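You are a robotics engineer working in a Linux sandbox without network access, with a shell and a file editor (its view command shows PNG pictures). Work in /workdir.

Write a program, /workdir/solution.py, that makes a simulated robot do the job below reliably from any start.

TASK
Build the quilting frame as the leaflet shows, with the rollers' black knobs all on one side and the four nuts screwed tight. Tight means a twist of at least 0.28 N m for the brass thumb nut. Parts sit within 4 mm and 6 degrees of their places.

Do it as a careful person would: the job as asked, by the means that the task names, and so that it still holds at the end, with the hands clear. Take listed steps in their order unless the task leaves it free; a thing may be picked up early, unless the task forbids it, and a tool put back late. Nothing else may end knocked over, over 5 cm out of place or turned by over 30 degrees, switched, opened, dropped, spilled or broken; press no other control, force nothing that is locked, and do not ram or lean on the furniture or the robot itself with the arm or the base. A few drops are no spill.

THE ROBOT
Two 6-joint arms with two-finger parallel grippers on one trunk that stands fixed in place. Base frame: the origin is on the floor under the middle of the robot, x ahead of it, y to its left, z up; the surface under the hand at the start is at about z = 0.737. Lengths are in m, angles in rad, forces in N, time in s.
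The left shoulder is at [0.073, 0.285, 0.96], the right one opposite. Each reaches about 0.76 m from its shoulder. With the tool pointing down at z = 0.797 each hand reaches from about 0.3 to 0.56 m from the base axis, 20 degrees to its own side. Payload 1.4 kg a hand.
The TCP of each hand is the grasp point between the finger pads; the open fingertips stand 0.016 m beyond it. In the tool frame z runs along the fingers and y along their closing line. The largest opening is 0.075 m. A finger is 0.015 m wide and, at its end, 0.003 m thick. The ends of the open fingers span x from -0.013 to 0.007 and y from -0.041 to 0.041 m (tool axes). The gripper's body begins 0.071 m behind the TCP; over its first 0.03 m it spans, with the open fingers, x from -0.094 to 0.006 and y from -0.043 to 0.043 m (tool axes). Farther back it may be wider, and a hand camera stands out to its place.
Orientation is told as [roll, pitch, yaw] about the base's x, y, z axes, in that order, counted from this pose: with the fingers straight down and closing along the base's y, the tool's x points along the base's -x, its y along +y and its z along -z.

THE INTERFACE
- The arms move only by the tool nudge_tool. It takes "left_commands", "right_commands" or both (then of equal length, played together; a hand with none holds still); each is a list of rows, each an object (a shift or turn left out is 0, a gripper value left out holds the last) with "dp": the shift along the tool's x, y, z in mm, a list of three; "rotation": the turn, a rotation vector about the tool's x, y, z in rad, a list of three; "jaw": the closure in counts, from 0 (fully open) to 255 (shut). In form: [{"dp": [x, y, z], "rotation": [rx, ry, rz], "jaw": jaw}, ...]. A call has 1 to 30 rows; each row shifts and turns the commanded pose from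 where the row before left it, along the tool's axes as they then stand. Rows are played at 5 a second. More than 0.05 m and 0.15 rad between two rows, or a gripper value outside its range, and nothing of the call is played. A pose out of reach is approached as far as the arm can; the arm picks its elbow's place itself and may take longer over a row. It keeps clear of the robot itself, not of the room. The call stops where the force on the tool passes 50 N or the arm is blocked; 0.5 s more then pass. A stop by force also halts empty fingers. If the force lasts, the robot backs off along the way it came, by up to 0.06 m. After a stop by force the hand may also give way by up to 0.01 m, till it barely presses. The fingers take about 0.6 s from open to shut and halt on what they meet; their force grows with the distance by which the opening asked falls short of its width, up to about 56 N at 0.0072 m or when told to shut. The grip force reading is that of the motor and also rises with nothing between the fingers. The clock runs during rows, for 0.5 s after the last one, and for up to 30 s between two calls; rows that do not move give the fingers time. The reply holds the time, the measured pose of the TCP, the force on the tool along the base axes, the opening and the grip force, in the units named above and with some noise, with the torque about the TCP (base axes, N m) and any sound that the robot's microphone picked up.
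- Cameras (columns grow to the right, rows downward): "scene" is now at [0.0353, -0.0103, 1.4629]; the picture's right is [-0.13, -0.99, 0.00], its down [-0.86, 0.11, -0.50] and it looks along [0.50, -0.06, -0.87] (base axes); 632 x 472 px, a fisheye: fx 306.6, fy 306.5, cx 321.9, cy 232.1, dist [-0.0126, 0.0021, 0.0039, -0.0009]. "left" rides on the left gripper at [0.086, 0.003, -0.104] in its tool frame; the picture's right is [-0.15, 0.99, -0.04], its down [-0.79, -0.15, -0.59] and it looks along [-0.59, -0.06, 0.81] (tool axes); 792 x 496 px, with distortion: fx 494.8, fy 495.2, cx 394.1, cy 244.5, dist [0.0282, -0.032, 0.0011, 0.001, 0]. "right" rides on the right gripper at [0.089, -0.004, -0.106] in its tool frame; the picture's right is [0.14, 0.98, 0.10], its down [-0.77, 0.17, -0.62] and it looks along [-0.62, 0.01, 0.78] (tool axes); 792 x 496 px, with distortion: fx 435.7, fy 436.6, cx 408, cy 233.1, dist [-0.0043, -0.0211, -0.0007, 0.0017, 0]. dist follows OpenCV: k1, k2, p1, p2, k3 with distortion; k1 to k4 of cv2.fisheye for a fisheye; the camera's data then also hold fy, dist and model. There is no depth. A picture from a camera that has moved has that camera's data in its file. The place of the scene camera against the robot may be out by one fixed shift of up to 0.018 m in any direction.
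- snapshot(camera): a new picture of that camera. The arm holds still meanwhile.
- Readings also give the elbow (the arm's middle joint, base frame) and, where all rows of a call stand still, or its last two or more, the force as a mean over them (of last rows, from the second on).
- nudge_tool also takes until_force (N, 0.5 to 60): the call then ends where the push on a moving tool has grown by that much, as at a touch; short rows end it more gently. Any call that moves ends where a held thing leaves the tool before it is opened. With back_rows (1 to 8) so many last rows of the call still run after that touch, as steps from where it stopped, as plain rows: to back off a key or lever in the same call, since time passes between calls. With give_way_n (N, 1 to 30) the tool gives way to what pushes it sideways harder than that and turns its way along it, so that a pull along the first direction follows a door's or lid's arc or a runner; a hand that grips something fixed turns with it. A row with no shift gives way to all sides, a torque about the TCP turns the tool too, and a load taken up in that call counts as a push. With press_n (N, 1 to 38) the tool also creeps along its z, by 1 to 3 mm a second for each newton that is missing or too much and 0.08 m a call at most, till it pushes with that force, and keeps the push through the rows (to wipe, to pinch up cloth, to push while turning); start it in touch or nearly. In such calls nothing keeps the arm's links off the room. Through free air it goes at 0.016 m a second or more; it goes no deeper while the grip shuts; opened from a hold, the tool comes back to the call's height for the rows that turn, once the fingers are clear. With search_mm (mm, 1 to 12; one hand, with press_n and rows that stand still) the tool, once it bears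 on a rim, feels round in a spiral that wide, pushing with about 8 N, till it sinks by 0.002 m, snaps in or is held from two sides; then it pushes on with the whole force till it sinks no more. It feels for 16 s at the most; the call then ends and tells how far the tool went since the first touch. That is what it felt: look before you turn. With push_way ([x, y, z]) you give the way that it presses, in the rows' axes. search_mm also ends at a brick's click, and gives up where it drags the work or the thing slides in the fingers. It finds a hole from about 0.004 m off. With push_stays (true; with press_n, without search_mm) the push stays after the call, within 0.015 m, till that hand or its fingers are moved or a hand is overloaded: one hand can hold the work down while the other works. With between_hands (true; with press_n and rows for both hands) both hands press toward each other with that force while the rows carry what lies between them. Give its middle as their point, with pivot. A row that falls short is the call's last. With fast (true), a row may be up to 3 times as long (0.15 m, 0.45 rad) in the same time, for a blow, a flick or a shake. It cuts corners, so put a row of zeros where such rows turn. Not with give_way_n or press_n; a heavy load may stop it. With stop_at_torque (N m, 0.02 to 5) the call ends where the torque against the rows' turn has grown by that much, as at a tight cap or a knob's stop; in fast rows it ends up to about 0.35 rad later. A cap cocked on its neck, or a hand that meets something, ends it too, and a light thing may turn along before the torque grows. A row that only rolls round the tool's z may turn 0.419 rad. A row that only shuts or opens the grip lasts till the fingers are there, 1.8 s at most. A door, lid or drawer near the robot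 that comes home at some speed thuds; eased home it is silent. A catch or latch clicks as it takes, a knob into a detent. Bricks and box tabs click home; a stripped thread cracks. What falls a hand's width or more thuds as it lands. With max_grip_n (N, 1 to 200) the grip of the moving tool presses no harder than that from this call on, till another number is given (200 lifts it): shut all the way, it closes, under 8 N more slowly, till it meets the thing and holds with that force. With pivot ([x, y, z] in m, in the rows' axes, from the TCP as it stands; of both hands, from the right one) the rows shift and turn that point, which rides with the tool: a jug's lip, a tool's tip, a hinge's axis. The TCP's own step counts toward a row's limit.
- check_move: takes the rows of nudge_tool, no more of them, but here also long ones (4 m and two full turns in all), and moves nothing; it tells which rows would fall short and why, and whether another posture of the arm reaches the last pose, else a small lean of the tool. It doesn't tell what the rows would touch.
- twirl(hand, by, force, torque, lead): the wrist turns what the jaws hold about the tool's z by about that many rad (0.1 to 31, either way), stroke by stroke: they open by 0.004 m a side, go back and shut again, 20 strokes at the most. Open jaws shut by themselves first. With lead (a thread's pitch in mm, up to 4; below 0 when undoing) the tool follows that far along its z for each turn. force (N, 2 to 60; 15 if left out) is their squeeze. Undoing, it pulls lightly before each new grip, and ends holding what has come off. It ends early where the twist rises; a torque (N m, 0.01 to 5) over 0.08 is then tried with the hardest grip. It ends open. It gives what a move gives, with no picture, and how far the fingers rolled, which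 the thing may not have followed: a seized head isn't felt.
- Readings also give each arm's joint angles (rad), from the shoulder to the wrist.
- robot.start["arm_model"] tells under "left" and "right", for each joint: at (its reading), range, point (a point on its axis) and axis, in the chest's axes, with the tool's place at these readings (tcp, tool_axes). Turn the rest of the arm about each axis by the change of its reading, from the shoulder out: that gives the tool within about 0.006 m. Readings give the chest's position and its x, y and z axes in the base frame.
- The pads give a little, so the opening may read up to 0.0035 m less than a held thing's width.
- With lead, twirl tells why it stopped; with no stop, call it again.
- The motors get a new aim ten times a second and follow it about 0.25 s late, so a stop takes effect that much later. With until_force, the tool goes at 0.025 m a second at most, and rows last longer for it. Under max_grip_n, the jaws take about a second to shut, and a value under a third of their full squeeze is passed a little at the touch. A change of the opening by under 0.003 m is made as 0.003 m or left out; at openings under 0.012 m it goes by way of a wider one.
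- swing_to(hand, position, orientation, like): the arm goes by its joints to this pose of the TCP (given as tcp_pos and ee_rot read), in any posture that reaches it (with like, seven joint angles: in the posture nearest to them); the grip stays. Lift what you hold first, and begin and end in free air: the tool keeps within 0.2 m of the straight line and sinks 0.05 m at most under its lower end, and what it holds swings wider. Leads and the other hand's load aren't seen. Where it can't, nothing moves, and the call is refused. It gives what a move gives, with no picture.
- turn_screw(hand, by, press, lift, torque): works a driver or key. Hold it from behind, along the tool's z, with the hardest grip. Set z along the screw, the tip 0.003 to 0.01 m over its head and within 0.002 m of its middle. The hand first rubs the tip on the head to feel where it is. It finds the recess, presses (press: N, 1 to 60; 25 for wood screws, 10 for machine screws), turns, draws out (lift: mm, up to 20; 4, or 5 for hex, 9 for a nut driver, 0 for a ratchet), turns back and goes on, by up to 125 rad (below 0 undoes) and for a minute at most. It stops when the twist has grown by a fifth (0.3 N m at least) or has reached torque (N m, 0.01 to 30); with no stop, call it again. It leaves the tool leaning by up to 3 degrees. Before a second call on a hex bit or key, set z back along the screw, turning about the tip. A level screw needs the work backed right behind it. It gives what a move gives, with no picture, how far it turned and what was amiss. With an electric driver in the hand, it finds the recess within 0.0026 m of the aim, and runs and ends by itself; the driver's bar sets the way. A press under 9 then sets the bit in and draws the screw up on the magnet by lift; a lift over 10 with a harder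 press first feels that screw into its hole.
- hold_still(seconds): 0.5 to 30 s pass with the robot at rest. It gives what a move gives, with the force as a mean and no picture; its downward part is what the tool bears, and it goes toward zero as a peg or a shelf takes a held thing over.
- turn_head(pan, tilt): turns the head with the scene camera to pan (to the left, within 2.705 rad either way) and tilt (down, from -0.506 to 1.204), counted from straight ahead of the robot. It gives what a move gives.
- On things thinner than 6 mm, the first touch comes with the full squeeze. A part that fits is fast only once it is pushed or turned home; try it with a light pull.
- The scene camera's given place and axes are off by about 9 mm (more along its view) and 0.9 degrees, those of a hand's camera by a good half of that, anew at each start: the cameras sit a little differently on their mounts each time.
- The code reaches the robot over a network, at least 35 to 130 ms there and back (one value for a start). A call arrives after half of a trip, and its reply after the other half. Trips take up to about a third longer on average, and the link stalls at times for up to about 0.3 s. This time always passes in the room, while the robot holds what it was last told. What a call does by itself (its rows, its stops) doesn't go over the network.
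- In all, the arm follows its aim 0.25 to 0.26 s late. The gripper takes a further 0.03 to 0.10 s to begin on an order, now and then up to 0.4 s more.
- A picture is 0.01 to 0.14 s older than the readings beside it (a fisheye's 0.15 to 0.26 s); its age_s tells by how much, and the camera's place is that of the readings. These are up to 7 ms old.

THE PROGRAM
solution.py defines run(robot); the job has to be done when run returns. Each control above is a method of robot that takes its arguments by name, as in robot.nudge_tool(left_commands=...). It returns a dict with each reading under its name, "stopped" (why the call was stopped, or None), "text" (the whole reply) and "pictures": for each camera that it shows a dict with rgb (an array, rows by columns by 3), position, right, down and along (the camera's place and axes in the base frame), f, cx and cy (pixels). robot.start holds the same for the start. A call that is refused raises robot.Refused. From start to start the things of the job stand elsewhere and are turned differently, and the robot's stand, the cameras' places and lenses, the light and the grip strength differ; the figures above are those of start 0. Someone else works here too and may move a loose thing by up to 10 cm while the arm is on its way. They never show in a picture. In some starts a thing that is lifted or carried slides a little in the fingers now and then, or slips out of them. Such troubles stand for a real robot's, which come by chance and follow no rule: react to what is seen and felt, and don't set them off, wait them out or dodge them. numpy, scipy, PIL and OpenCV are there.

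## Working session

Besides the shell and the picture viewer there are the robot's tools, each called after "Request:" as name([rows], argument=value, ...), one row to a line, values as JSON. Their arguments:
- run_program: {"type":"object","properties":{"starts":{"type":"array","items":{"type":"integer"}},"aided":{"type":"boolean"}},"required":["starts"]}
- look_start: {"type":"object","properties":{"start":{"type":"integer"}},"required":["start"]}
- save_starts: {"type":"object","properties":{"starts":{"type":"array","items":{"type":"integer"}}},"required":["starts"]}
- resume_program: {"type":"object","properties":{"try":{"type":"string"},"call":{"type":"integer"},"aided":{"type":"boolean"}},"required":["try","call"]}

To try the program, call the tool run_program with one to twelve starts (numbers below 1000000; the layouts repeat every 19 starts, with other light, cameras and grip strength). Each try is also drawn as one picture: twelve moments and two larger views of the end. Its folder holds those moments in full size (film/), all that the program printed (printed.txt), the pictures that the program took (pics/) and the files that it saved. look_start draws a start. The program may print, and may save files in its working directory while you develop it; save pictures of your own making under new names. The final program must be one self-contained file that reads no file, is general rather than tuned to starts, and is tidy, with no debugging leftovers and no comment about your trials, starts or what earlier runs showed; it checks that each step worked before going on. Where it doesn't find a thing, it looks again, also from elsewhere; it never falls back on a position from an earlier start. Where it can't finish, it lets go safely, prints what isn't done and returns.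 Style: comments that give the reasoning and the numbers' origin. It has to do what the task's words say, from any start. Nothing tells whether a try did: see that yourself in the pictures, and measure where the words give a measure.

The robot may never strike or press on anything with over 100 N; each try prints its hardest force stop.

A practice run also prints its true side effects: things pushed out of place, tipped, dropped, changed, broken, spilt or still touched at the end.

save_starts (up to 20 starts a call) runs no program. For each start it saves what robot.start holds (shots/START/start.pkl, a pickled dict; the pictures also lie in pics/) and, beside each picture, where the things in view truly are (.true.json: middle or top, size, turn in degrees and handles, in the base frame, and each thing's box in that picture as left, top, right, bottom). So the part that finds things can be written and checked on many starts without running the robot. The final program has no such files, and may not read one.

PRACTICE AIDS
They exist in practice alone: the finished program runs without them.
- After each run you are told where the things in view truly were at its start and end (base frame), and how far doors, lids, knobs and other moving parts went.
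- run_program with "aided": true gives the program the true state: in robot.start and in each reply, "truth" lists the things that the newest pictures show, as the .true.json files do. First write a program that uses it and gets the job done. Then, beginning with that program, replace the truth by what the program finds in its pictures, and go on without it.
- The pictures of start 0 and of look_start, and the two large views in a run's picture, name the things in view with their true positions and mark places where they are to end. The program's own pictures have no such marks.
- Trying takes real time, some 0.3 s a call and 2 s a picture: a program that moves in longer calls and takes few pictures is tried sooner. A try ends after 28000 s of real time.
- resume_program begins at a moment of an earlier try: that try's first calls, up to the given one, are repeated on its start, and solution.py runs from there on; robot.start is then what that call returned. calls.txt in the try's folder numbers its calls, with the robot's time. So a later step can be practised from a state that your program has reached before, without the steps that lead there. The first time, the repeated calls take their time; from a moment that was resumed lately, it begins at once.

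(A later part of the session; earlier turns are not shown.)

```bash
cd /workdir && ls && wc -l src/*.py && cat dev/build.sh && cat dev/stub.py && ls dev runs | head -100
```

```text
dev
pics
runs
shots
solution.py
src
start0
   314 src/a_geom.py
   170 src/b_pic.py
   318 src/c_arm.py
   334 src/d_world.py
   279 src/e_find.py
   452 src/f_plan.py
   749 src/g_job.py
  2616 total
#!/bin/bash
cd /workdir && cat src/[a-z]_*.py > dev/sol.py && python3 -m py_compile dev/sol.py
import sys; sys.path.insert(0,'/workdir/dev')
from dbg import *
run=logged(sol.run)
dev:
__pycache__
aims.py
ba.py
ba5.pkl
bandfit.py
build.sh
cal1.py
cal2.py
cal3.py
calib.py
calls.py
colour.py
crop.py
dbg.py
dims.py
drift.py
dry.py
ed.py
find2.py
find3.py
find4.py
find5.py
find6.py
findset.py
findtest.py
fit0.py
grip.py
grip2.py
grip3.py
handview.py
held.py
ins.py
jlog.py
jlog2.py
kin.py
lg.py
mock.py
mont.py
moved.py
pecks.py
plantest.py
poses5.pkl
quant.py
sliptest.py
sm.sh
sol.py
stalls.py
stats.py
stroketest.py
stub.py
stub6.py
t1.py
tab.py
tip.py
tone.py
track.py
truthlog.py
vis0.py

runs:
002_start1
021_start76
021_start77
021_start80
021_start81
021_start84
021_start85
021_start86
021_start87
021_start88
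021_start89
021_start91
021_start92
022_start102
022_start107
022_start109
022_start112
022_start95
022_start97
023_start116
023_start121
023_start126
023_start128
023_start131
023_start132
024_start0
025_start2
027_start4
028_start118
028_start61
028_start62
028_start65
028_start73
028_start96
029_start118
029_start133
029_start134
029_start139
029_start141
```

```bash
cd /workdir && cat src/a_geom.py src/b_pic.py
```

```text
"""Builds the table frame for mini quilts: legs, rails, rollers, keeper bars, thumb nuts.

The arms' readings are centimetres and degrees off, while the parts fit with about a millimetre
of play.  So every picture is matched against a model of the kit, and one Kalman filter keeps
the parts' poses together with the errors of the arms and cameras.  The last millimetre of each
fit is found by touch, and each step is checked in a picture before the next begins.
"""
import contextlib
import functools
import itertools
import operator

import cv2
import numpy as np
from scipy.ndimage import gaussian_filter1d
from scipy.spatial import ConvexHull
from scipy.spatial.transform import Rotation

# ------------------------------------------------------------------------------------------
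# Poses
# ------------------------------------------------------------------------------------------
MM = 0.001
DEG = np.pi / 180
EX, EY, EZ = np.eye(3)
DOWN = np.diag([-1.0, 1.0, -1.0])  # the tool's axes at roll = pitch = yaw = 0
norm = np.linalg.norm
by_cost = operator.itemgetter(0)   # options are tuples that begin with their cost


def unit(v):
    return np.asarray(v, float) / (norm(v) + 1e-12)


def turn(vector):
    """Rotation matrix of a rotation vector."""
    return cv2.Rodrigues(np.array(vector, float))[0]


def turn_of(R):
    """Rotation vector of a rotation matrix."""
    return Rotation.from_matrix(R[:3, :3]).as_rotvec()


def pose(R=None, p=None):
    M = np.eye(4)
    if R is not None:
        M[:3, :3] = R
    if p is not None:
        M[:3, 3] = p
    return M


def inverse(M):
    return pose(M[:3, :3].T, -M[:3, :3].T @ M[:3, 3])


def apply(M, points):
    return np.asarray(points) @ M[:3, :3].T + M[:3, 3]


def shifted(M, d):
    return pose(M[:3, :3], M[:3, 3] + d)


def turned(M, vector, about):
    """M turned about a point, both given in M's parent frame."""
    R = turn(vector)
    return pose(R, about - R @ about) @ M


def nudged(M, twist):
    """M shifted by twist[:3] and turned by twist[3:] about its own origin."""
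    return pose(turn(twist[3:]) @ M[:3, :3], M[:3, 3] + twist[:3])


def difference(A, B):
    """The twist that nudges B into A."""
    return np.r_[A[:3, 3] - B[:3, 3], turn_of(A[:3, :3] @ B[:3, :3].T)]


def flat(p, yaw=0.0):
    return pose(turn(EZ * yaw), p)


def yaw_of(M):
    return np.arctan2(M[1, 0], M[0, 0])


def tool_pose(p, yaw=0.0, tilt=0.0, lean=0.0):
    """Tool pose: tilt swings the fingers away from the camera's side, lean along the jaws."""
    return pose(turn(EZ * yaw) @ turn(-EY * tilt) @ turn(EX * lean) @ DOWN, p)


def lever(r, R=np.eye(3)):
    """6 x 6 map from a twist in the axes R to the twist of a point r away, in base axes."""
    M = np.zeros((6, 6))
    M[:3, :3] = M[3:, 3:] = R
    M[:3, 3:] = np.array([[0, r[2], -r[1]], [-r[2], 0, r[0]], [r[1], -r[0], 0]]) @ R
    return M


# ------------------------------------------------------------------------------------------
# Shapes
# ------------------------------------------------------------------------------------------
MAT, TABLE, DARK, LIGHT, BRASS, STEEL, CLOTH, BLACK, HOLE, FINGER, UNKNOWN = range(11)
# Warmth log(R/B) and lightness log(G) of each material's upper face, counted from the blue
# mat.  Only their steps across an edge are used, which colour cast and exposure don't change.
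TONES = np.array([[0, 0], [.55, .8], [.6, .1], [.67, .65], [1.15, .55], [.22, .8], [.34, .65],
                  [.27, -.35], [.72, -1.0], [.28, -.45], [0, 0]])
SIDE_SHADE = 0.6  # how much lower the lightness of an upright face is
# log(R/G), log(G/B) and log(G), again counted from the mat: medians over many pictures.
COLOURS = {MAT: (0, 0, 0), DARK: (.38, .35, 0), LIGHT: (.31, .47, .5), BRASS: (.33, .8, .2),
           CLOTH: (.14, .23, .75), FINGER: (.15, .2, -.5)}

# The kit in mm, measured from pictures, at its largest size; the filter finds each kit's scale.
BASE_SIZE, BASE_X = (200, 316, 20), 35
SOCKET_X, SOCKET_Y, SOCKET = 75, 132, 16.8
LEG_SIDE, LEG_BODY, TENON, STUD = 24, 70, 16, 47.7
BAR_LENGTH, BAR_WIDTH, RAIL_HEIGHT, KEEPER_HEIGHT = 184, 20, 24, 12
NOTCH_PITCH, NOTCH_WIDTH, NOTCH_DEPTH = 42, 13.3, 12.4
ROLLER_BODY, ROLLER_DIAMETER, AXLE, KNOB = 242, 24.1, 11.8, 28
NUT_DIAMETER, NUT_HEIGHT, NUT_HEAD = 27, 14, 9.5
NUT_ENTRY, PITCH = 4, 1.25  # how far a nut slips over its stud before the M8 thread takes
THREAD = STUD - NUT_ENTRY - RAIL_HEIGHT - KEEPER_HEIGHT  # how far it then has to be turned down
ROUNDING = .8  # the radius of the wooden parts' edges
BOARD_SIZE = 320, 860, 10
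RACK_Y, RACK_PITCH, RACK_HEIGHT = -395.5, 70, 20
CRADLE_X, CRADLE_Y, CRADLE_PITCH, CRADLE_AXIS = -4.7, 335.5, 60, 18


class Solid:
    """A convex piece of a body, with sample points along its edges."""

    def __init__(self, corners, material, points, tangents, axis=None):
        planes = ConvexHull(corners).equations
        self.planes = planes[np.unique(planes.round(6), axis=0, return_index=True)[1]]
        self.corners, self.material = corners, material
        self.points, self.tangents = points, tangents
        self.axis = axis  # of a cylinder
        self.middle = (corners.max(0) + corners.min(0)) / 2
        self.half = (corners.max(0) - corners.min(0)) / 2

    def insets(self, eye):
        """How far from the samples the edges show, as those of wooden blocks are rounded off."""
        if self.axis is not None or self.material not in (DARK, LIGHT):
            return 0 * self.points
        outward = np.sign(self.points - self.middle) * (abs(self.tangents) < .5)
        grazing = np.cross(self.tangents, self.points - eye) * outward
        grazing /= norm(grazing, axis=1, keepdims=True) + 1e-12
        outline = abs(grazing.sum(1, keepdims=True)) > 1
        return ROUNDING * MM * outward * (np.where(outline, abs(grazing), np.sqrt(.5)) - 1)


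def fractions(length):
    """Where to sample an edge; short edges get denser samples, as they fix a part lengthwise."""
    n = int(np.clip(1.6 * np.sqrt(length / MM), 2, 40))
    return np.arange(1, n + 1)[:, None] / (n + 1)


def block(corners, material):
    """A solid with a box's eight corners (mm), listed like binary numbers."""
    corners = np.array(corners, float) * MM
    points, tangents = [], []
    for i, bit in itertools.product(range(8), (1, 2, 4)):
        if not i & bit:
            along = corners[i + bit] - corners[i]
            points.append(corners[i] + fractions(norm(along)) * along)
            tangents.append(np.tile(unit(along), (len(points[-1]), 1)))
    return Solid(corners, material, np.vstack(points), np.vstack(tangents))


def box(middle, size, material):
    signs = np.array(list(itertools.product((-.5, .5), repeat=3)))
    return block(np.add(middle, signs * size), material)


def rod(middle, axis, length, diameter, material):
    E, angles = np.eye(3), np.arange(20) * np.pi / 10
    radial = np.outer(np.cos(angles), E[axis - 2]) + np.outer(np.sin(angles), E[axis - 1])
    rims = np.vstack([middle + radial * diameter / 2 + E[axis] * length * k for k in (-.5, .5)])
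    tangents = np.tile(np.cross(E[axis], radial), (2, 1))
    return Solid(rims * MM, material, rims * MM, tangents, axis)


def teeth(length, pitch, gap):
    """Middle and length of the four teeth that three notches leave of a bar."""
    ends = [-length / 2, *(k * pitch + s * gap for k in (-1, 0, 1) for s in (-.5, .5)), length / 2]
    return [((a + b) / 2, b - a) for a, b in zip(ends[::2], ends[1::2])]


def bores(height):
    """Holes are drawn as dark plugs that stand a hair proud."""
    return [rod([x, 0, 0], 2, height + .02, 9.6, HOLE) for x in (-SOCKET_X, SOCKET_X)]


def kit_shapes():
    """Origins: board and base on their top, a leg at its shoulder, the others in the middle."""
    length, width, thick = BOARD_SIZE
    board = [box([0, 0, -thick / 2 - .1], [length, width, thick - .2], UNKNOWN),
             box([0, 0, -.5], [length - 6, width - 6, 1], MAT),
             box([0, 0, -.6], [length, width, 1], TABLE),
             box([0, RACK_Y, RACK_HEIGHT / 2], [260, 36, RACK_HEIGHT], LIGHT)]
    for x in (CRADLE_X - SOCKET_Y, CRADLE_X + SOCKET_Y):
        board.append(box([x, CRADLE_Y, 6], [12, 164, 12], LIGHT))
        board += [box([x, CRADLE_Y + y, 18], [12, size, 12], LIGHT)
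                  for y, size in teeth(164, CRADLE_PITCH, 13)]
    base = [box([0, 0, -BASE_SIZE[2] / 2], BASE_SIZE, DARK)]
    base += [box([i * SOCKET_X, j * SOCKET_Y, -1], [SOCKET, SOCKET, 2.02], HOLE)
             for i in (-1, 1) for j in (-1, 1)]
    leg = [box([0, 0, LEG_BODY / 2], [LEG_SIDE, LEG_SIDE, LEG_BODY], LIGHT),
           box([0, 0, -TENON / 2], [TENON] * 3, LIGHT),
           rod([0, 0, LEG_BODY + STUD / 2], 2, STUD, 7.2, STEEL)]
    rail = [box([0, 0, -NOTCH_DEPTH / 2], [BAR_LENGTH, BAR_WIDTH, RAIL_HEIGHT - NOTCH_DEPTH], LIGHT)]
    rail += [box([x, 0, (RAIL_HEIGHT - NOTCH_DEPTH) / 2], [size, BAR_WIDTH, NOTCH_DEPTH], LIGHT)
             for x, size in teeth(BAR_LENGTH, NOTCH_PITCH, NOTCH_WIDTH)]
    keeper = [box([0, 0, 0], [BAR_LENGTH, BAR_WIDTH, KEEPER_HEIGHT], DARK)]
    roller = [rod([0, 0, 0], 0, 220, ROLLER_DIAMETER, CLOTH), rod([0, 0, 0], 0, ROLLER_BODY, 22.5, LIGHT),
              rod([-1, 0, 0], 0, 290, AXLE, LIGHT), rod([149.5, 0, 0], 0, 12, KNOB, BLACK)]
    nut = [rod([0, 0, (NUT_HEIGHT - NUT_HEAD) / 2], 2, NUT_HEAD, NUT_DIAMETER, BRASS),
           rod([0, 0, -NUT_HEAD / 2], 2, NUT_HEIGHT - NUT_HEAD, 16, BRASS),
           rod([0, 0, 0], 2, NUT_HEIGHT + .02, 8.4, HOLE)]
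    return dict(board=board, base=base, leg=leg, rail=rail + bores(RAIL_HEIGHT),
                keeper=keeper + bores(KEEPER_HEIGHT), roller=roller, nut=nut)


SHAPES = kit_shapes()
LONG_AXIS = dict(leg=2, rail=0, roller=0, keeper=0, nut=0)

# A finger's sections in the tool frame (mm), measured from its outline in the hand pictures:
# z, the heel's x, how far the heel lies behind the pad's plane, and the thickness.  The edge
# toward the camera is straight, at FINGER_FRONT.
FINGER_SECTIONS = [(16, -3, 0, 2.6), (-10.6, -28.8, .7, 7.4), (-45, -61, 3, 22.5), (-54, -94, 3, 24.5)]
FINGER_FRONT, FINGER_TIP = 7, 16
PADS = np.array([2.5, 0, 12]) * MM  # the middle of the pads' ends


def finger_shapes(opening):
    solids, half = [], opening / MM / 2
    for side in (-1, 1):
        for i, pair in enumerate(zip(FINGER_SECTIONS, FINGER_SECTIONS[1:])):
            corners = [[x, side * (half + y), z] for z, heel, recess, thick in pair
                       for x, inner in ((heel, recess), (FINGER_FRONT, 0)) for y in (inner, thick)]
            solids.append(block(corners, FINGER if i < 2 else UNKNOWN))
    return solids + [box([-43, 0, -88], [102, 2 * half + 56, 50], UNKNOWN)]


class Body:
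    """A rigid thing.  Its pose is kept relative to what carries it: board, base or hand."""

    def __init__(self, kind, slot=None, solids=None):
        self.kind, self.slot = kind, slot
        self.solids = SHAPES[kind] if solids is None else solids
        corners = np.vstack([s.corners for s in self.solids])
        self.bounds = (corners.max(0) + corners.min(0)) / 2, np.ptp(corners, axis=0) / 2
        self.parent, self.relative = None, None  # None while its place is unknown
        self.pose, self.scale = np.eye(4), 1.0   # in the base frame; kept by World.refresh
        self.marks = 0.0, 0.0, 0.0

    # From the last picture: the share of its edges that were found, how many clear edge points
    # should have shown, and how many more were found than a wrong shape would find.
    match = property(lambda self: self.marks[0])
    seen = property(lambda self: self.marks[1])
    evidence = property(lambda self: self.marks[2])

    def samples(self, eye, finest):
        """Edge points, with cylinders' outlines, their tangents, insets and solids' numbers.
        Holes that span less than the angle finest are left out."""
        eye, pieces = apply(inverse(self.pose), eye) / self.scale, []
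        for i, solid in enumerate(self.solids):
            if solid.material == HOLE and 2 * solid.half[0] < finest * norm(eye - solid.middle):
                continue
            pieces.append((solid.points, solid.tangents, solid.insets(eye), [i] * len(solid.points)))
            if solid.axis is not None:
                axis, radius = np.eye(3)[solid.axis], solid.half[solid.axis - 1]
                length = 2 * solid.half[solid.axis]
                toward = (eye - solid.middle) * (1 - axis)
                sine = min(radius / (norm(toward) + 1e-9), .99)
                across = np.cross(axis, unit(toward)) * np.sqrt(1 - sine ** 2)
                line = solid.middle + (fractions(length) - .5) * length * axis
                pieces += [(line + radius * (unit(toward) * sine + side * across), 0 * line + axis,
                            0 * line, [i] * len(line)) for side in (-1, 1)]
        points, tangents, insets, owner = (np.concatenate(column) for column in zip(*pieces))
        R = self.pose[:3, :3]
        return apply(self.pose, points * self.scale), tangents @ R.T, insets @ R.T, owner


# The plate under the arms; and with 15 mm added all round, as what it may hide from a camera.
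DECK = box([0, 0, 822], [330, 880, 56], UNKNOWN)
DECK_SCREEN = Body('robot', solids=[box(DECK.middle / MM, 2 * (DECK.half / MM + 15), UNKNOWN)])


def cast(bodies, eye, rays):
    """First hit of each ray: depth, owner (100 * body + solid), material and normal."""
    n, rays = len(rays), np.asarray(rays)
    depth, owner = np.full(n, 9.0), np.full(n, -1)
    material, normal = np.full(n, TABLE), np.tile(EZ, (n, 1))
    for b, body in enumerate(bodies):
        start = apply(inverse(body.pose), eye) / body.scale
        ways = rays @ body.pose[:3, :3] / body.scale + 1e-12
        corners = np.vstack([s.corners for s in body.solids])
        t0, t1 = (corners.min(0) - start) / ways, (corners.max(0) - start) / ways
        near = np.flatnonzero(np.minimum(t0, t1).max(1) <= np.maximum(t0, t1).min(1))
        for i, solid in enumerate(body.solids if len(near) else ()):
            slope = ways[near] @ solid.planes[:, :3].T + 1e-15
            t = -(solid.planes[:, :3] @ start + solid.planes[:, 3]) / slope
            entries = np.where(slope < 0, t, -9)
            entry = entries.max(1)
            hit = (entry <= np.where(slope > 0, t, 9).min(1)) & (entry > 0) & (entry < depth[near])
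            k = near[hit]
            depth[k], owner[k], material[k] = entry[hit], 100 * b + i, solid.material
            normal[k] = solid.planes[entries[hit].argmax(1), :3] @ body.pose[:3, :3].T
    return depth, owner, material, normal


# ------------------------------------------------------------------------------------------
# Pictures
# ------------------------------------------------------------------------------------------
NEAR = .25  # m; the depth up to which a hand camera tells edges a millimetre apart
TONE_WEIGHT = np.array([1.0, 0.3])  # lightness counts less than warmth, as shadows change it


def tones_of(rgb):
    logs = np.log(rgb + 8)
    return np.stack([logs[..., 0] - logs[..., 2], logs[..., 1]], -1)


def lookup(image, pixels):
    return cv2.remap(image, pixels.astype(np.float32), None, cv2.INTER_LINEAR,
                     borderMode=cv2.BORDER_REPLICATE)


class Picture:
    def __init__(self, data, arm=None):
        axes = np.array([data['right'], data['down'], data['along']]).T
        self.read = pose(Rotation.from_matrix(axes).as_matrix(), data['position'])
        self.pose, self.arm = self.read, arm
        self.focal = np.array([data['f'], data.get('fy', data['f'])])
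        self.centre = np.array([data['cx'], data['cy']])
        self.fisheye = data.get('model') == 'fisheye'
        self.dist = np.array(data.get('dist', np.zeros(5)), float)
        self.rgb = np.asarray(data['rgb'], np.float32)
        self.tones = tones_of(self.rgb)
        self.size = np.array(self.rgb.shape[1::-1])
        self.blurs = {}

    def blurred(self, sigma):
        if sigma not in self.blurs:
            self.blurs[sigma] = cv2.GaussianBlur(self.tones, (0, 0), sigma)
        return self.blurs[sigma]

    def project(self, points):
        P = (np.asarray(points) - self.pose[:3, 3]) @ self.pose[:3, :3]
        z, k = np.maximum(P[..., 2], 1e-3), self.dist
        x, y = P[..., 0] / z, P[..., 1] / z
        if self.fisheye:
            r = np.hypot(x, y) + 1e-9
            t = np.arctan(r) ** 2
            gain = np.sqrt(t) * (1 + t * (k[0] + t * (k[1] + t * (k[2] + t * k[3])))) / r
            u, v = x * gain, y * gain
        else:
            t = np.minimum(x * x + y * y, 1.6)  # the polynomial folds back outside the picture
            gain = 1 + t * (k[0] + t * (k[1] + t * k[4]))
            u = x * gain + 2 * k[2] * x * y + k[3] * (t + 2 * x * x)
            v = y * gain + 2 * k[3] * x * y + k[2] * (t + 2 * y * y)
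        return np.stack([u, v], -1) * self.focal + self.centre

    def rays(self, pixels):
        """Directions through pixels, scaled to a depth of 1."""
        K = np.array([[self.focal[0], 0, self.centre[0]], [0, self.focal[1], self.centre[1]], EZ])
        undistort = cv2.fisheye.undistortPoints if self.fisheye else cv2.undistortPoints
        xy = undistort(np.array(pixels, float).reshape(-1, 1, 2), K, self.dist).reshape(-1, 2)
        return np.c_[xy, np.ones(len(xy))] @ self.pose[:3, :3].T

    def colours(self, pixels):
        """In the terms of COLOURS."""
        r, g, b = np.moveaxis(np.log(lookup(cv2.blur(self.rgb, (1, 1) if self.fisheye else (3, 3)), pixels) + 4), -1, 0)
        return np.stack([r - g, g - b, g], -1)

    def inside(self, pixels, margin=5):
        return ((pixels > margin) & (pixels < self.size - 1 - margin)).all(-1)


class Edges:
    """The edge points of some bodies that a picture should show, and the tone step at each."""

    def __init__(self, picture, bodies, wanted):
        eye = picture.pose[:3, 3]
        samples = [b.samples(eye, 5 / picture.focal[0]) for b in wanted]
        points, tangents, insets, owner = (np.concatenate(column) for column in zip(*samples))
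        owner += np.repeat([100 * bodies.index(b) for b in wanted], [len(s[0]) for s in samples])
        pixels = picture.project(points)
        along = picture.project(points + 1e-4 * tangents) - pixels
        depth = (points - eye) @ picture.pose[:3, 2]
        length = norm(along, axis=1) + 1e-12
        normals = np.c_[-along[:, 1], along[:, 0]] / length[:, None]
        k = np.flatnonzero((depth > .03) & picture.inside(pixels)
                           & (length * depth / picture.focal[0] > .25e-4))
        self.step, self.unlike = np.zeros((0, 2)), np.zeros(0, bool)
        if len(k):
            # Two rays on each side tell what meets there, and that no second edge is so near
            # that the two would blur into one.
            near, far = (.6, 1.8) if picture.fisheye else (1, 3.2)
            probes = np.vstack([pixels[k] + d * normals[k] for d in (-far, -near, near, far)])
            hit, who, material, normal = (a.reshape(4, len(k), *a.shape[1:])
                                          for a in cast(bodies, eye, picture.rays(probes)))
            same = material[:3] == material[1:]
            alike = same & (((normal[:3] * normal[1:]).sum(2) > .6) | (material[:3] == FINGER))
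            # Close by, a side that is seen nearly edge on does not spoil the outline beside it.
            alike |= same & ~same[1] & (depth[k] < NEAR)
            good = (((who[1:3] == owner[k]) & (abs(hit[1:3] - depth[k]) < .008)).any(0)
                    & (hit[1:3] > depth[k] - .008).all(0) & (material != UNKNOWN).all(0)
                    & alike[0] & ~alike[1] & alike[2])
            tone = TONES[material]
            tone[..., 1] += SIDE_SHADE * (normal[..., 2].clip(0) - 1) * (material < HOLE)
            material[material == TABLE] = LIGHT  # the table may well be of the same pale wood
            self.step, self.unlike = (tone[3] - tone[0])[good], (material[0] != material[3])[good]
            k = k[good]
        self.points, self.normals = (points + insets)[k], normals[k]
        self.pixels = picture.project(self.points)
        self.body = owner[k] // 100
        # How surely each should show; a crease within one material is often lit alike on both sides.
        self.strength = np.clip((self.step ** 2) @ TONE_WEIGHT / .15, .15, np.where(self.unlike, 1, .3))
        self.slope = np.stack([(picture.project(self.points + 1e-5 * e) - self.pixels) / 1e-5
                               for e in np.eye(3)], -1)  # pixels per metre

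    def candidates(self, picture, reach):
        """The four likeliest picture edges along each normal: offsets (px) and weights."""
        s = np.arange(-reach - 3, reach + 3.01, .5)
        along = np.c_[self.normals[:, 1], -self.normals[:, 0]][:, None]
        line = self.pixels[:, None] + s[:, None] * self.normals[:, None]
        profile = sum(lookup(picture.rgb, line + d * along) for d in (-1.5, -.5, .5, 1.5)) / 4
        slope = 2 * norm(gaussian_filter1d(profile, 1.8, axis=1, order=1), axis=2)
        smooth = gaussian_filter1d(profile, 1.5, axis=1)
        before, here, after = slope[:, 4:-6], slope[:, 5:-5], slope[:, 6:-4]
        peak = (here > before) & (here >= after)
        offset = s[5:-5] + peak * .25 * (before - after) / np.minimum(before - 2 * here + after, -1e-6)
        contrast = np.clip((here / (smooth[:, 5:-5].mean(2) + 30) - .025) / .1, 0, 1)
        # Where two clearly different materials meet, the step must also go the right way,
        # unless glare has bleached one of them.
        tones = tones_of(smooth)
        size = (self.step ** 2) @ TONE_WEIGHT
        agree = ((tones[:, 10:] - tones[:, :-10]) * (self.step * TONE_WEIGHT)[:, None]).sum(2)
        agree = np.clip(1.8 * agree / np.maximum(size, 1e-3)[:, None], 0, 1)
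        trust = (np.clip(size / .25, 0, 1) * self.unlike * (smooth.max((1, 2)) < 240))[:, None]
        weight = peak * contrast * (1 - trust + trust * agree)
        best = np.argsort(-weight, axis=1)[:, :4]
        return np.take_along_axis(offset, best, 1), np.take_along_axis(weight, best, 1)

    def search(self, picture, motion, rng, signed, tries=500):
        """Cross-entropy search for the unit-normal state change that fits best, from coarse
        to fine; motion gives each point's pixel shift for each state.  Unless signed, any step
        counts, as the hand's shadow can turn the expected one round."""
        k = rng.permutation(len(motion))[:260]
        pixels, normals, step = self.pixels[k], self.normals[k], self.step[k]
        U, S, V = np.linalg.svd(motion[k].reshape(2 * len(k), -1), full_matrices=False)
        n = int(np.clip((S / np.sqrt(len(k)) > .5).sum(), 2, 8))
        shifts = (U[:, :n] * S[:n]).T
        want = step * TONE_WEIGHT / np.maximum((step ** 2) @ TONE_WEIGHT, .15)[:, None]
        mean, spread = np.zeros(n), 1.5 * np.eye(n)
        widest = min(S[0] / np.sqrt(len(k)), 4 if picture.fisheye else 10 if signed else 5)
        sizes = [s for s in (10, 7, 5, 3.5, 2.5, 1.8, 1.3) if s <= max(widest, 2.5)]
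        for size in sizes[:1] + sizes:
            trial = rng.multivariate_normal(mean, spread, tries)
            trial[0] = mean
            at = pixels + (trial @ shifts).reshape(tries, -1, 2)
            image = picture.blurred(.6 * size)
            found = lookup(image, at + size * normals) - lookup(image, at - size * normals)
            if signed:
                score = np.clip((found * want).sum(2), -.3, .8)
            else:
                score = np.minimum(abs(found) @ np.float32([3, 2]), .8)
            score = score.mean(1) - .002 * (trial ** 2).sum(1)
            best = trial[np.argsort(-score)[:24]]
            mean, spread = best.mean(0), .75 * np.cov(best.T) + .25 * spread
        return mean @ V[:n]


def nearest_edges(offsets, weights, expected, sigma):
    """Soft choice among candidates: the offset, and the belief that it is the edge at all."""
    p = weights * np.exp(-.5 * ((offsets - expected[:, None]) / np.reshape(sigma, (-1, 1))) ** 2)
    total = p.sum(1)
    return (p * offsets).sum(1) / (total + 1e-12), total / (total + .12)
```

```bash
cd /workdir && cat src/c_arm.py
```

```text
# ------------------------------------------------------------------------------------------
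# Arms
# ------------------------------------------------------------------------------------------
class Trouble(Exception):
    """A step did not work out; the caller looks again and tries anew."""


class NoWay(Trouble):
    """An arm cannot get to a pose; it has not moved."""


JOINTS = [0, 1, 3, 4, 5, 6]  # the readings list seven angles, of which the third is fixed
# Measured on these arms, shoulder to wrist.  A joint slides only while its aim leads it, by a
# sum of four terms (rad): a fixed one and one for the way it moves, then the change of both
# per N m by which gravity's torque exceeds the usual.  Each arm learns its own as it goes.
LEADS = 1e-3 * np.array([[0, -3, 0, 0, 0, 0], [7, 26, 18, 23, 18, 17], [0, -.5, 0, -4, 0, 0], [0, 1, 1, 0, 0, 0]])
LEADS_SPREAD = 1e-3 * np.array([[2, 5, 5, 5, 3, 3], [2, 4, 4, 4, 3, 3], [0, 1, 1, 8, 8, 0], [0, 1.5, 1.5, 5, 0, 0]])
USUAL_TORQUE = np.array([0, 9, 5.4, .7, 0, 0])
STIFFNESS = np.array([80, 80, 80, 12, 12, 12])       # of the servos, N m / rad
JITTER = np.array([.45, .45, .45, 2, 2, 2]) * 1e-3   # each new aim of the tool is off by this much
BACKLASH = 2.5e-3
# Prior spread of what separates an arm's readings from the truth: its mount (shift, turn),
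# the joints' zero points, their sag per N m of gravity and their backlash, the fingers' place
# on the wrist, a remainder that holds only for the present posture, and the camera's place on
# the hand (shift, turn).
ARM_ERRORS = 1e-3 * np.array([4, 4, 3, 10, 12, 8] + [12, 15, 20, 25, 25, 15] + [0, 2, 4, 10, 10, 5]
                             + [1.2] * 6 + [1, .5, 1] + [.8, .8, .9, 2.5, 2.5, 2.5] + [4, 4, 6, 6, 6, 6])
REMAINDER, CAMERA = slice(27, 33), slice(33, 39)
USUAL_BACKLASH = np.array([2.7, 1.5, .8, 2, 2.6, 2.2]) * 1e-3


class Link:
    """The robot, with its newest readings."""

    def __init__(self, robot):
        self.robot, self.reading = robot, robot.start
        self.adrift = set()  # the arms whose commanded pose is not known

    def call(self, name, **arguments):
        try:
            reply = getattr(self.robot, name)(**arguments)
        except self.robot.Refused as refusal:
            raise Trouble(f'{name} was refused: {refusal}') from None
        if 'left_tcp_pos' in reply:
            self.reading = reply
        if reply.get('stopped') or 'out of reach' in reply['text']:
            self.adrift = {'left', 'right'}  # a stop of one arm also resets the other's aim
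        return reply


class Arm:
    """Kinematics, the errors of the readings, and motion that makes up for joint friction."""

    def __init__(self, link, name, slot):
        self.link, self.name, self.slot = link, name, slot
        self.side = 1 if name == 'left' else -1
        start = link.reading
        model = start['arm_model'][name]
        chest = pose(np.array(start['chest axes']).T, start['chest position'])
        self.zero = np.array(model['at'])[JOINTS]
        self.limits = np.array(model['range'])[JOINTS]
        self.points = apply(chest, model['point'])[JOINTS]
        self.axes = np.array([unit(chest[:3, :3] @ model['axis'][j]) for j in JOINTS])
        home = chest @ pose(np.array(model['tool_axes']).T, model['tcp'])
        self.home = pose(Rotation.from_matrix(home[:3, :3]).as_matrix(), home[:3, 3])
        self.measure_links()
        self.camera = inverse(self.home) @ Picture(start['pictures'][name]).read
        self.errors = np.zeros(len(ARM_ERRORS))
        self.q = self.zero.copy()       # joint angles as read
        self.aim = self.home.copy()     # the commanded pose, which the rows move
        self.aim_q = self.zero.copy()
        self.play = np.zeros(6)         # the side of its backlash at which each joint rests
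        self.leads, self.leads_P = LEADS.ravel(), np.diag(LEADS_SPREAD.ravel() ** 2)
        self.pose = self.home.copy()    # the fingers' true pose; kept by World.refresh
        self.fingers = Body('fingers', solids=finger_shapes(self.opening))
        self.fingers.parent, self.fingers.relative = self, np.eye(4)
        self.held, self.calibrated = None, False

    # --- kinematics
    def chain(self, q):
        """Tool pose, and each joint's point and axis."""
        R, p, points, axes = np.eye(3), np.zeros(3), [], []
        for point, axis, angle in zip(self.points, self.axes, q - self.zero):
            points.append(R @ point + p)
            axes.append(R @ axis)
            R = R @ turn(axis * angle)
            p = points[-1] - R @ point
        return pose(R, p) @ self.home, np.array(points), np.array(axes)

    def jacobian(self, q, point=(0, 0, 0)):
        """Twist of a point of the tool for each joint."""
        tool, points, axes = self.chain(q)
        return np.vstack([np.cross(axes, apply(tool, point) - points).T, axes.T])

    def measure_links(self):
        """Link lengths, from the posture with the upper arm upright and the tool hanging."""
        tool, P, A = self.chain(np.array([0, 0, 1, 1, 1, 0]) * np.pi / 2)
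        self.wrist = apply(inverse(tool), [P[5, 0], P[5, 1], P[4, 2]])
        self.foot, self.shoulder = P[0, :2], (P[1, 0] - P[0, 0], P[1, 2])
        self.lengths = (P[2, 2] - P[1, 2], norm(P[3] - P[2]), P[3, 2] - P[4, 2])
        self.crook = np.arctan2(P[3, 2] - P[2, 2], P[3, 0] - P[2, 0])
        self.signs = np.sign([A[0, 2], A[4, 0], A[5, 2]])

    def solve(self, M):
        """Joint angles that read as the pose M, in closed form: joints 2 to 4 are parallel and
        the wrist's centre lies in their plane.  None if the arm is too short."""
        upper, fore, drop = self.lengths
        centre = apply(M, self.wrist)
        out = centre[:2] - self.foot
        heading = np.arctan2(out[1], out[0])
        Q = turn(-EZ * heading) @ M[:3, :3] @ DOWN
        pitch, lean = np.arctan2(Q[0, 2], Q[2, 2]), np.arcsin(np.clip(-Q[1, 2], -1, 1))
        x = np.hypot(*out) + drop * np.sin(pitch) - self.shoulder[0]
        z = centre[2] + drop * np.cos(pitch) - self.shoulder[1]
        cosine = (x * x + z * z - upper ** 2 - fore ** 2) / (2 * upper * fore)
        if abs(cosine) >= 1:
            return None
        bend = np.arccos(cosine)
        q2 = np.arctan2(x, z) - np.arctan2(fore * np.sin(bend), upper + fore * cosine)
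        q3 = bend + self.crook
        return np.array([heading * self.signs[0], q2, q3, pitch - q2 - q3 + np.pi,
                         np.pi / 2 + lean * self.signs[1], np.arctan2(Q[1, 0], Q[1, 1]) * self.signs[2]])

    def room(self, q):
        """Least angle left to a joint's end or to an elbow too straight to steer."""
        if q is None:
            return -1.0
        return min((q - self.limits[:, 0]).min(), (self.limits[:, 1] - q).min(),
                   (q[2] - self.crook - .2) / 2)

    def joint_errors(self, q):
        """For each joint the factors of its three errors: 1, gravity's torque, backlash side."""
        tool, P, A = self.chain(q)
        middles = np.array([(P[1] + P[2]) / 2, (P[2] + P[3]) / 2, (P[3] + P[4]) / 2, P[5],
                            apply(tool, [-.03, 0, -.11])])
        weights = np.array([12, 9, 4.5, 4, 7])  # N, rough: the filter scales them
        torque = np.zeros(6)
        for j in range(1, 6):
            moment = weights[j - 1:] @ (middles[j - 1:] - P[j])
            torque[j] = moment[0] * A[j, 1] - moment[1] * A[j, 0]
        return np.array([np.ones(6), torque, -self.play])

    def true_pose(self, q):
        e = self.errors
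        q = q + (self.joint_errors(q) * e[6:24].reshape(3, 6)).sum(0) - USUAL_BACKLASH * self.play
        M = turned(self.chain(q)[0], e[3:6], self.points[0])
        return nudged(shifted(M, e[:3] + M[:3, :3] @ e[24:27]), e[REMAINDER])

    def error_jacobian(self):
        """Twist of the fingers for each of the arm's errors (the camera's own move nothing)."""
        J = self.jacobian(self.q)
        return np.hstack([lever(self.pose[:3, 3] - self.points[0]),
                          *(J * factor for factor in self.joint_errors(self.q)),
                          lever(np.zeros(3), self.pose[:3, :3])[:, :3], np.eye(6), np.zeros((6, 6))])

    def reach(self, M, margin=.04):
        """Joint readings at which the fingers truly stand at M, or None."""
        asked = M
        for _ in range(2):
            q = self.solve(asked)
            if q is None:
                return None
            asked = nudged(asked, difference(M, self.true_pose(q)))
        q = self.solve(asked)
        return q if self.room(q) > margin else None

    # --- readings
    def value(self, name):
        return np.array(self.link.reading[f'{self.name}_{name}'])

    @property
    def opening(self):
        return float(self.value('grip_width'))

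    def read(self, camera=None):
        """Joint angles from all readings together: the listed angles and the tool's turn come
        in steps of 0.1 degrees, a picture's axes and the positions much finer."""
        listed = self.value('joint angles')[JOINTS]
        if camera is None:
            R = Rotation.from_euler('xyz', self.value('ee_rot')).as_matrix() @ DOWN
            tool, fine = pose(R, self.value('tcp_pos')), 1
        else:
            tool, fine = camera @ inverse(self.camera), 4
        weights = np.array([8, 8, 8, fine, fine, fine])
        J = self.jacobian(listed) * weights[:, None]
        miss = difference(tool, self.chain(listed)[0]) * weights
        q = listed + np.linalg.solve(J.T @ J + np.eye(6), J.T @ miss)
        self.play = np.clip(self.play + (q - self.q) / BACKLASH, -1, 1)
        self.q = q

    # --- motion
    def nudge(self, rows, **options):
        reply = self.link.call('nudge_tool', **{self.name + '_commands': rows}, **options)
        self.read()
        return reply

    def anchor(self):
        """Set the commanded pose to where the tool stands."""
        self.aim, self.aim_q = self.chain(self.q)[0], self.q.copy()
        self.link.adrift.discard(self.name)
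        angles = Rotation.from_matrix(self.aim[:3, :3] @ DOWN).as_euler('xyz')
        self.link.call('swing_to', hand=self.name, position=self.aim[:3, 3].tolist(),
                       orientation=angles.tolist(), like=self.value('joint angles').tolist())
        self.read()

    def rows_to(self, aim_q):
        """Rows that bring the commanded pose to these joint angles, within a row's limits."""
        aim_q = np.clip(aim_q, self.limits[:, 0] + .01, self.limits[:, 1] - .01)
        step = difference(self.chain(aim_q)[0], self.aim)
        count = int(max(norm(step[:3]) / .04, norm(step[3:]) / .14)) + 1
        rows = []
        for q in np.linspace(self.aim_q, aim_q, count + 1)[1:]:
            M = self.chain(q)[0]
            D = inverse(self.aim) @ M
            rows.append({'dp': (D[:3, 3] / MM).tolist(), 'rotation': turn_of(D).tolist()})
            self.aim = M
        self.aim_q = aim_q
        return rows

    def command(self, aims, **options):
        """Play joint aims, then a row at rest for the wrist to finish creeping."""
        rows = [row for q in aims for row in self.rows_to(q)] + [{'dp': [0, 0, 0]}]
        for i in range(0, len(rows), 30):
            try:
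                reply = self.nudge(rows[i:i + 30], **options)
            except Trouble:
                self.link.adrift.add(self.name)
                raise
            if self.name in self.link.adrift:
                raise Trouble(f'the {self.name} arm stopped: {reply["stopped"] or "out of reach"}')

    def lead_terms(self, q, way):
        """The matrix that turns self.leads into each joint's lead."""
        load = self.joint_errors(q)[1] - USUAL_TORQUE
        return np.hstack([np.diag(factor) for factor in (np.ones(6), way, load, way * load)])

    def jitter(self):
        """The joints' share of the aim's jitter; ten times the usual with a nearly straight elbow."""
        return np.linalg.inv(self.jacobian(self.q)) * JITTER

    def follow(self, path, force=None):
        """Go through joint readings, each joint's aim leading it enough to overcome friction.
        force: given when the tool is in touch, what it is to exert (base axes)."""
        if self.name in self.link.adrift:
            self.anchor()
        start, way, aims = self.q.copy(), np.zeros(6), []
        turning_point = start.copy()
        for q in path:
            moves = abs(q - turning_point) > 1e-3
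            way = np.where(moves, np.sign(q - turning_point), way)
            turning_point = np.where(moves, q, turning_point)
            push = 0 if force is None else self.jacobian(q)[:3].T @ force / STIFFNESS
            aims.append(q + self.lead_terms(q, way) @ self.leads + push)
        self.command(aims)
        lately = way * (path[-1] - (path[-4] if len(path) > 3 else start))
        self.play = np.where(lately > .012, way, self.play)
        self.leads_P[:6, :6] += np.diag(LEADS_SPREAD[0] ** 2) * np.clip(abs(self.q - start).max() / 2, .01, .25)
        if force is None:
            self.learn(way, lately > (len(path) > 1) * 3 * norm(self.jitter(), axis=1))

    def learn(self, way, slid):
        """A joint that slid right to its stop shows the lead that it needs."""
        H, jitter = self.lead_terms(self.q, way)[slid], self.jitter()[slid]
        surprise = (self.aim_q - self.q)[slid] - H @ self.leads
        S = H @ self.leads_P @ H.T + jitter @ jitter.T + np.eye(len(H)) * 1.5e-3 ** 2
        if slid.any():
            outlier = max(1, surprise @ np.linalg.solve(S, surprise) / (4 * len(H)))
            gain = self.leads_P @ H.T @ np.linalg.inv(S * outlier)
            self.leads, self.leads_P = self.leads + gain @ surprise, self.leads_P - gain @ H @ self.leads_P

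    def line(self, goal, step=.012, start=None):
        """Joint readings along the straight way to a true pose; None where out of reach."""
        start = self.true_pose(self.q) if start is None else start
        twist = difference(goal, start)
        count = int(max(norm(twist[:3]), .2 * norm(twist[3:])) / step) + 1
        path = [self.reach(nudged(start, twist * (i + 1) / count), .015) for i in range(count)]
        return None if any(q is None for q in path) else path

    def move(self, goal, step=.012, force=None):
        path = self.line(goal, step)
        if path is None:
            raise Trouble(f'the {self.name} arm does not reach {goal[:3, 3].round(3)}')
        self.follow(path, force)

    def settle(self, goal, point, within, tries, slant=EZ):
        """Correct until a point of the tool lies within so many mm and mrad of the goal, and
        return the miss.  Every joint that moves errs a little, so only those worth it are moved.
        slant: the direction, with z = 1, along which a miss counts as one of height."""
        allowed, offset = np.array(within) * 1e-3, pose(p=point)
        measure = (np.eye(6) - np.outer(np.r_[slant - EZ, 0, 0, 0], np.eye(6)[2])) / allowed[:, None]
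        draws = np.random.default_rng(0).normal(size=(2, 100, 6))
        for attempt in range(tries + 1):
            miss = measure @ difference(goal @ offset, self.true_pose(self.q) @ offset)
            if abs(miss).max() < 1 + attempt / tries / 2 or attempt == tries:
                break
            J, jitter = measure @ self.jacobian(self.q, point), self.jitter()
            errors, band = draws[0] @ jitter.T + draws[1] * LEADS_SPREAD[0] / 3, self.leads[6:12]
            options = []
            for chosen in list(itertools.product((0, 1), repeat=6))[1:]:
                A = J * chosen
                step = np.linalg.solve(A.T @ A + np.eye(6) / .06 ** 2, A.T @ miss)
                slack = USUAL_BACKLASH * (np.sign(step) - self.play) * chosen
                lead = step + slack + np.sign(step) * band + errors
                moved = lead - lead.clip(-band - abs(slack), band + abs(slack))
                options.append((((miss - moved @ J.T) ** 2).mean(), [self.q + step + slack]))
            # Near full stretch the jitter does no harm to joints that all slide along with it:
            # fold the arm by a millimetre or two, and come out again.
            fold = 3 * jitter @ unit(jitter[2]) * [0, 1, 1, 1, 0, 0]
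            end = self.q + step + USUAL_BACKLASH * (np.sign(np.where(fold, -fold, step)) - self.play)
            options.append((1.5 * ((errors @ J.T) ** 2).mean(), [end + fold, end]))
            self.follow(min(options, key=by_cost)[1])
        return miss * allowed

    def jaws(self, opening, force=200):
        counts = int(np.clip(round(255 * (1 - opening / .075)), 0, 255))
        self.nudge([{'jaw': counts}], max_grip_n=force)
```

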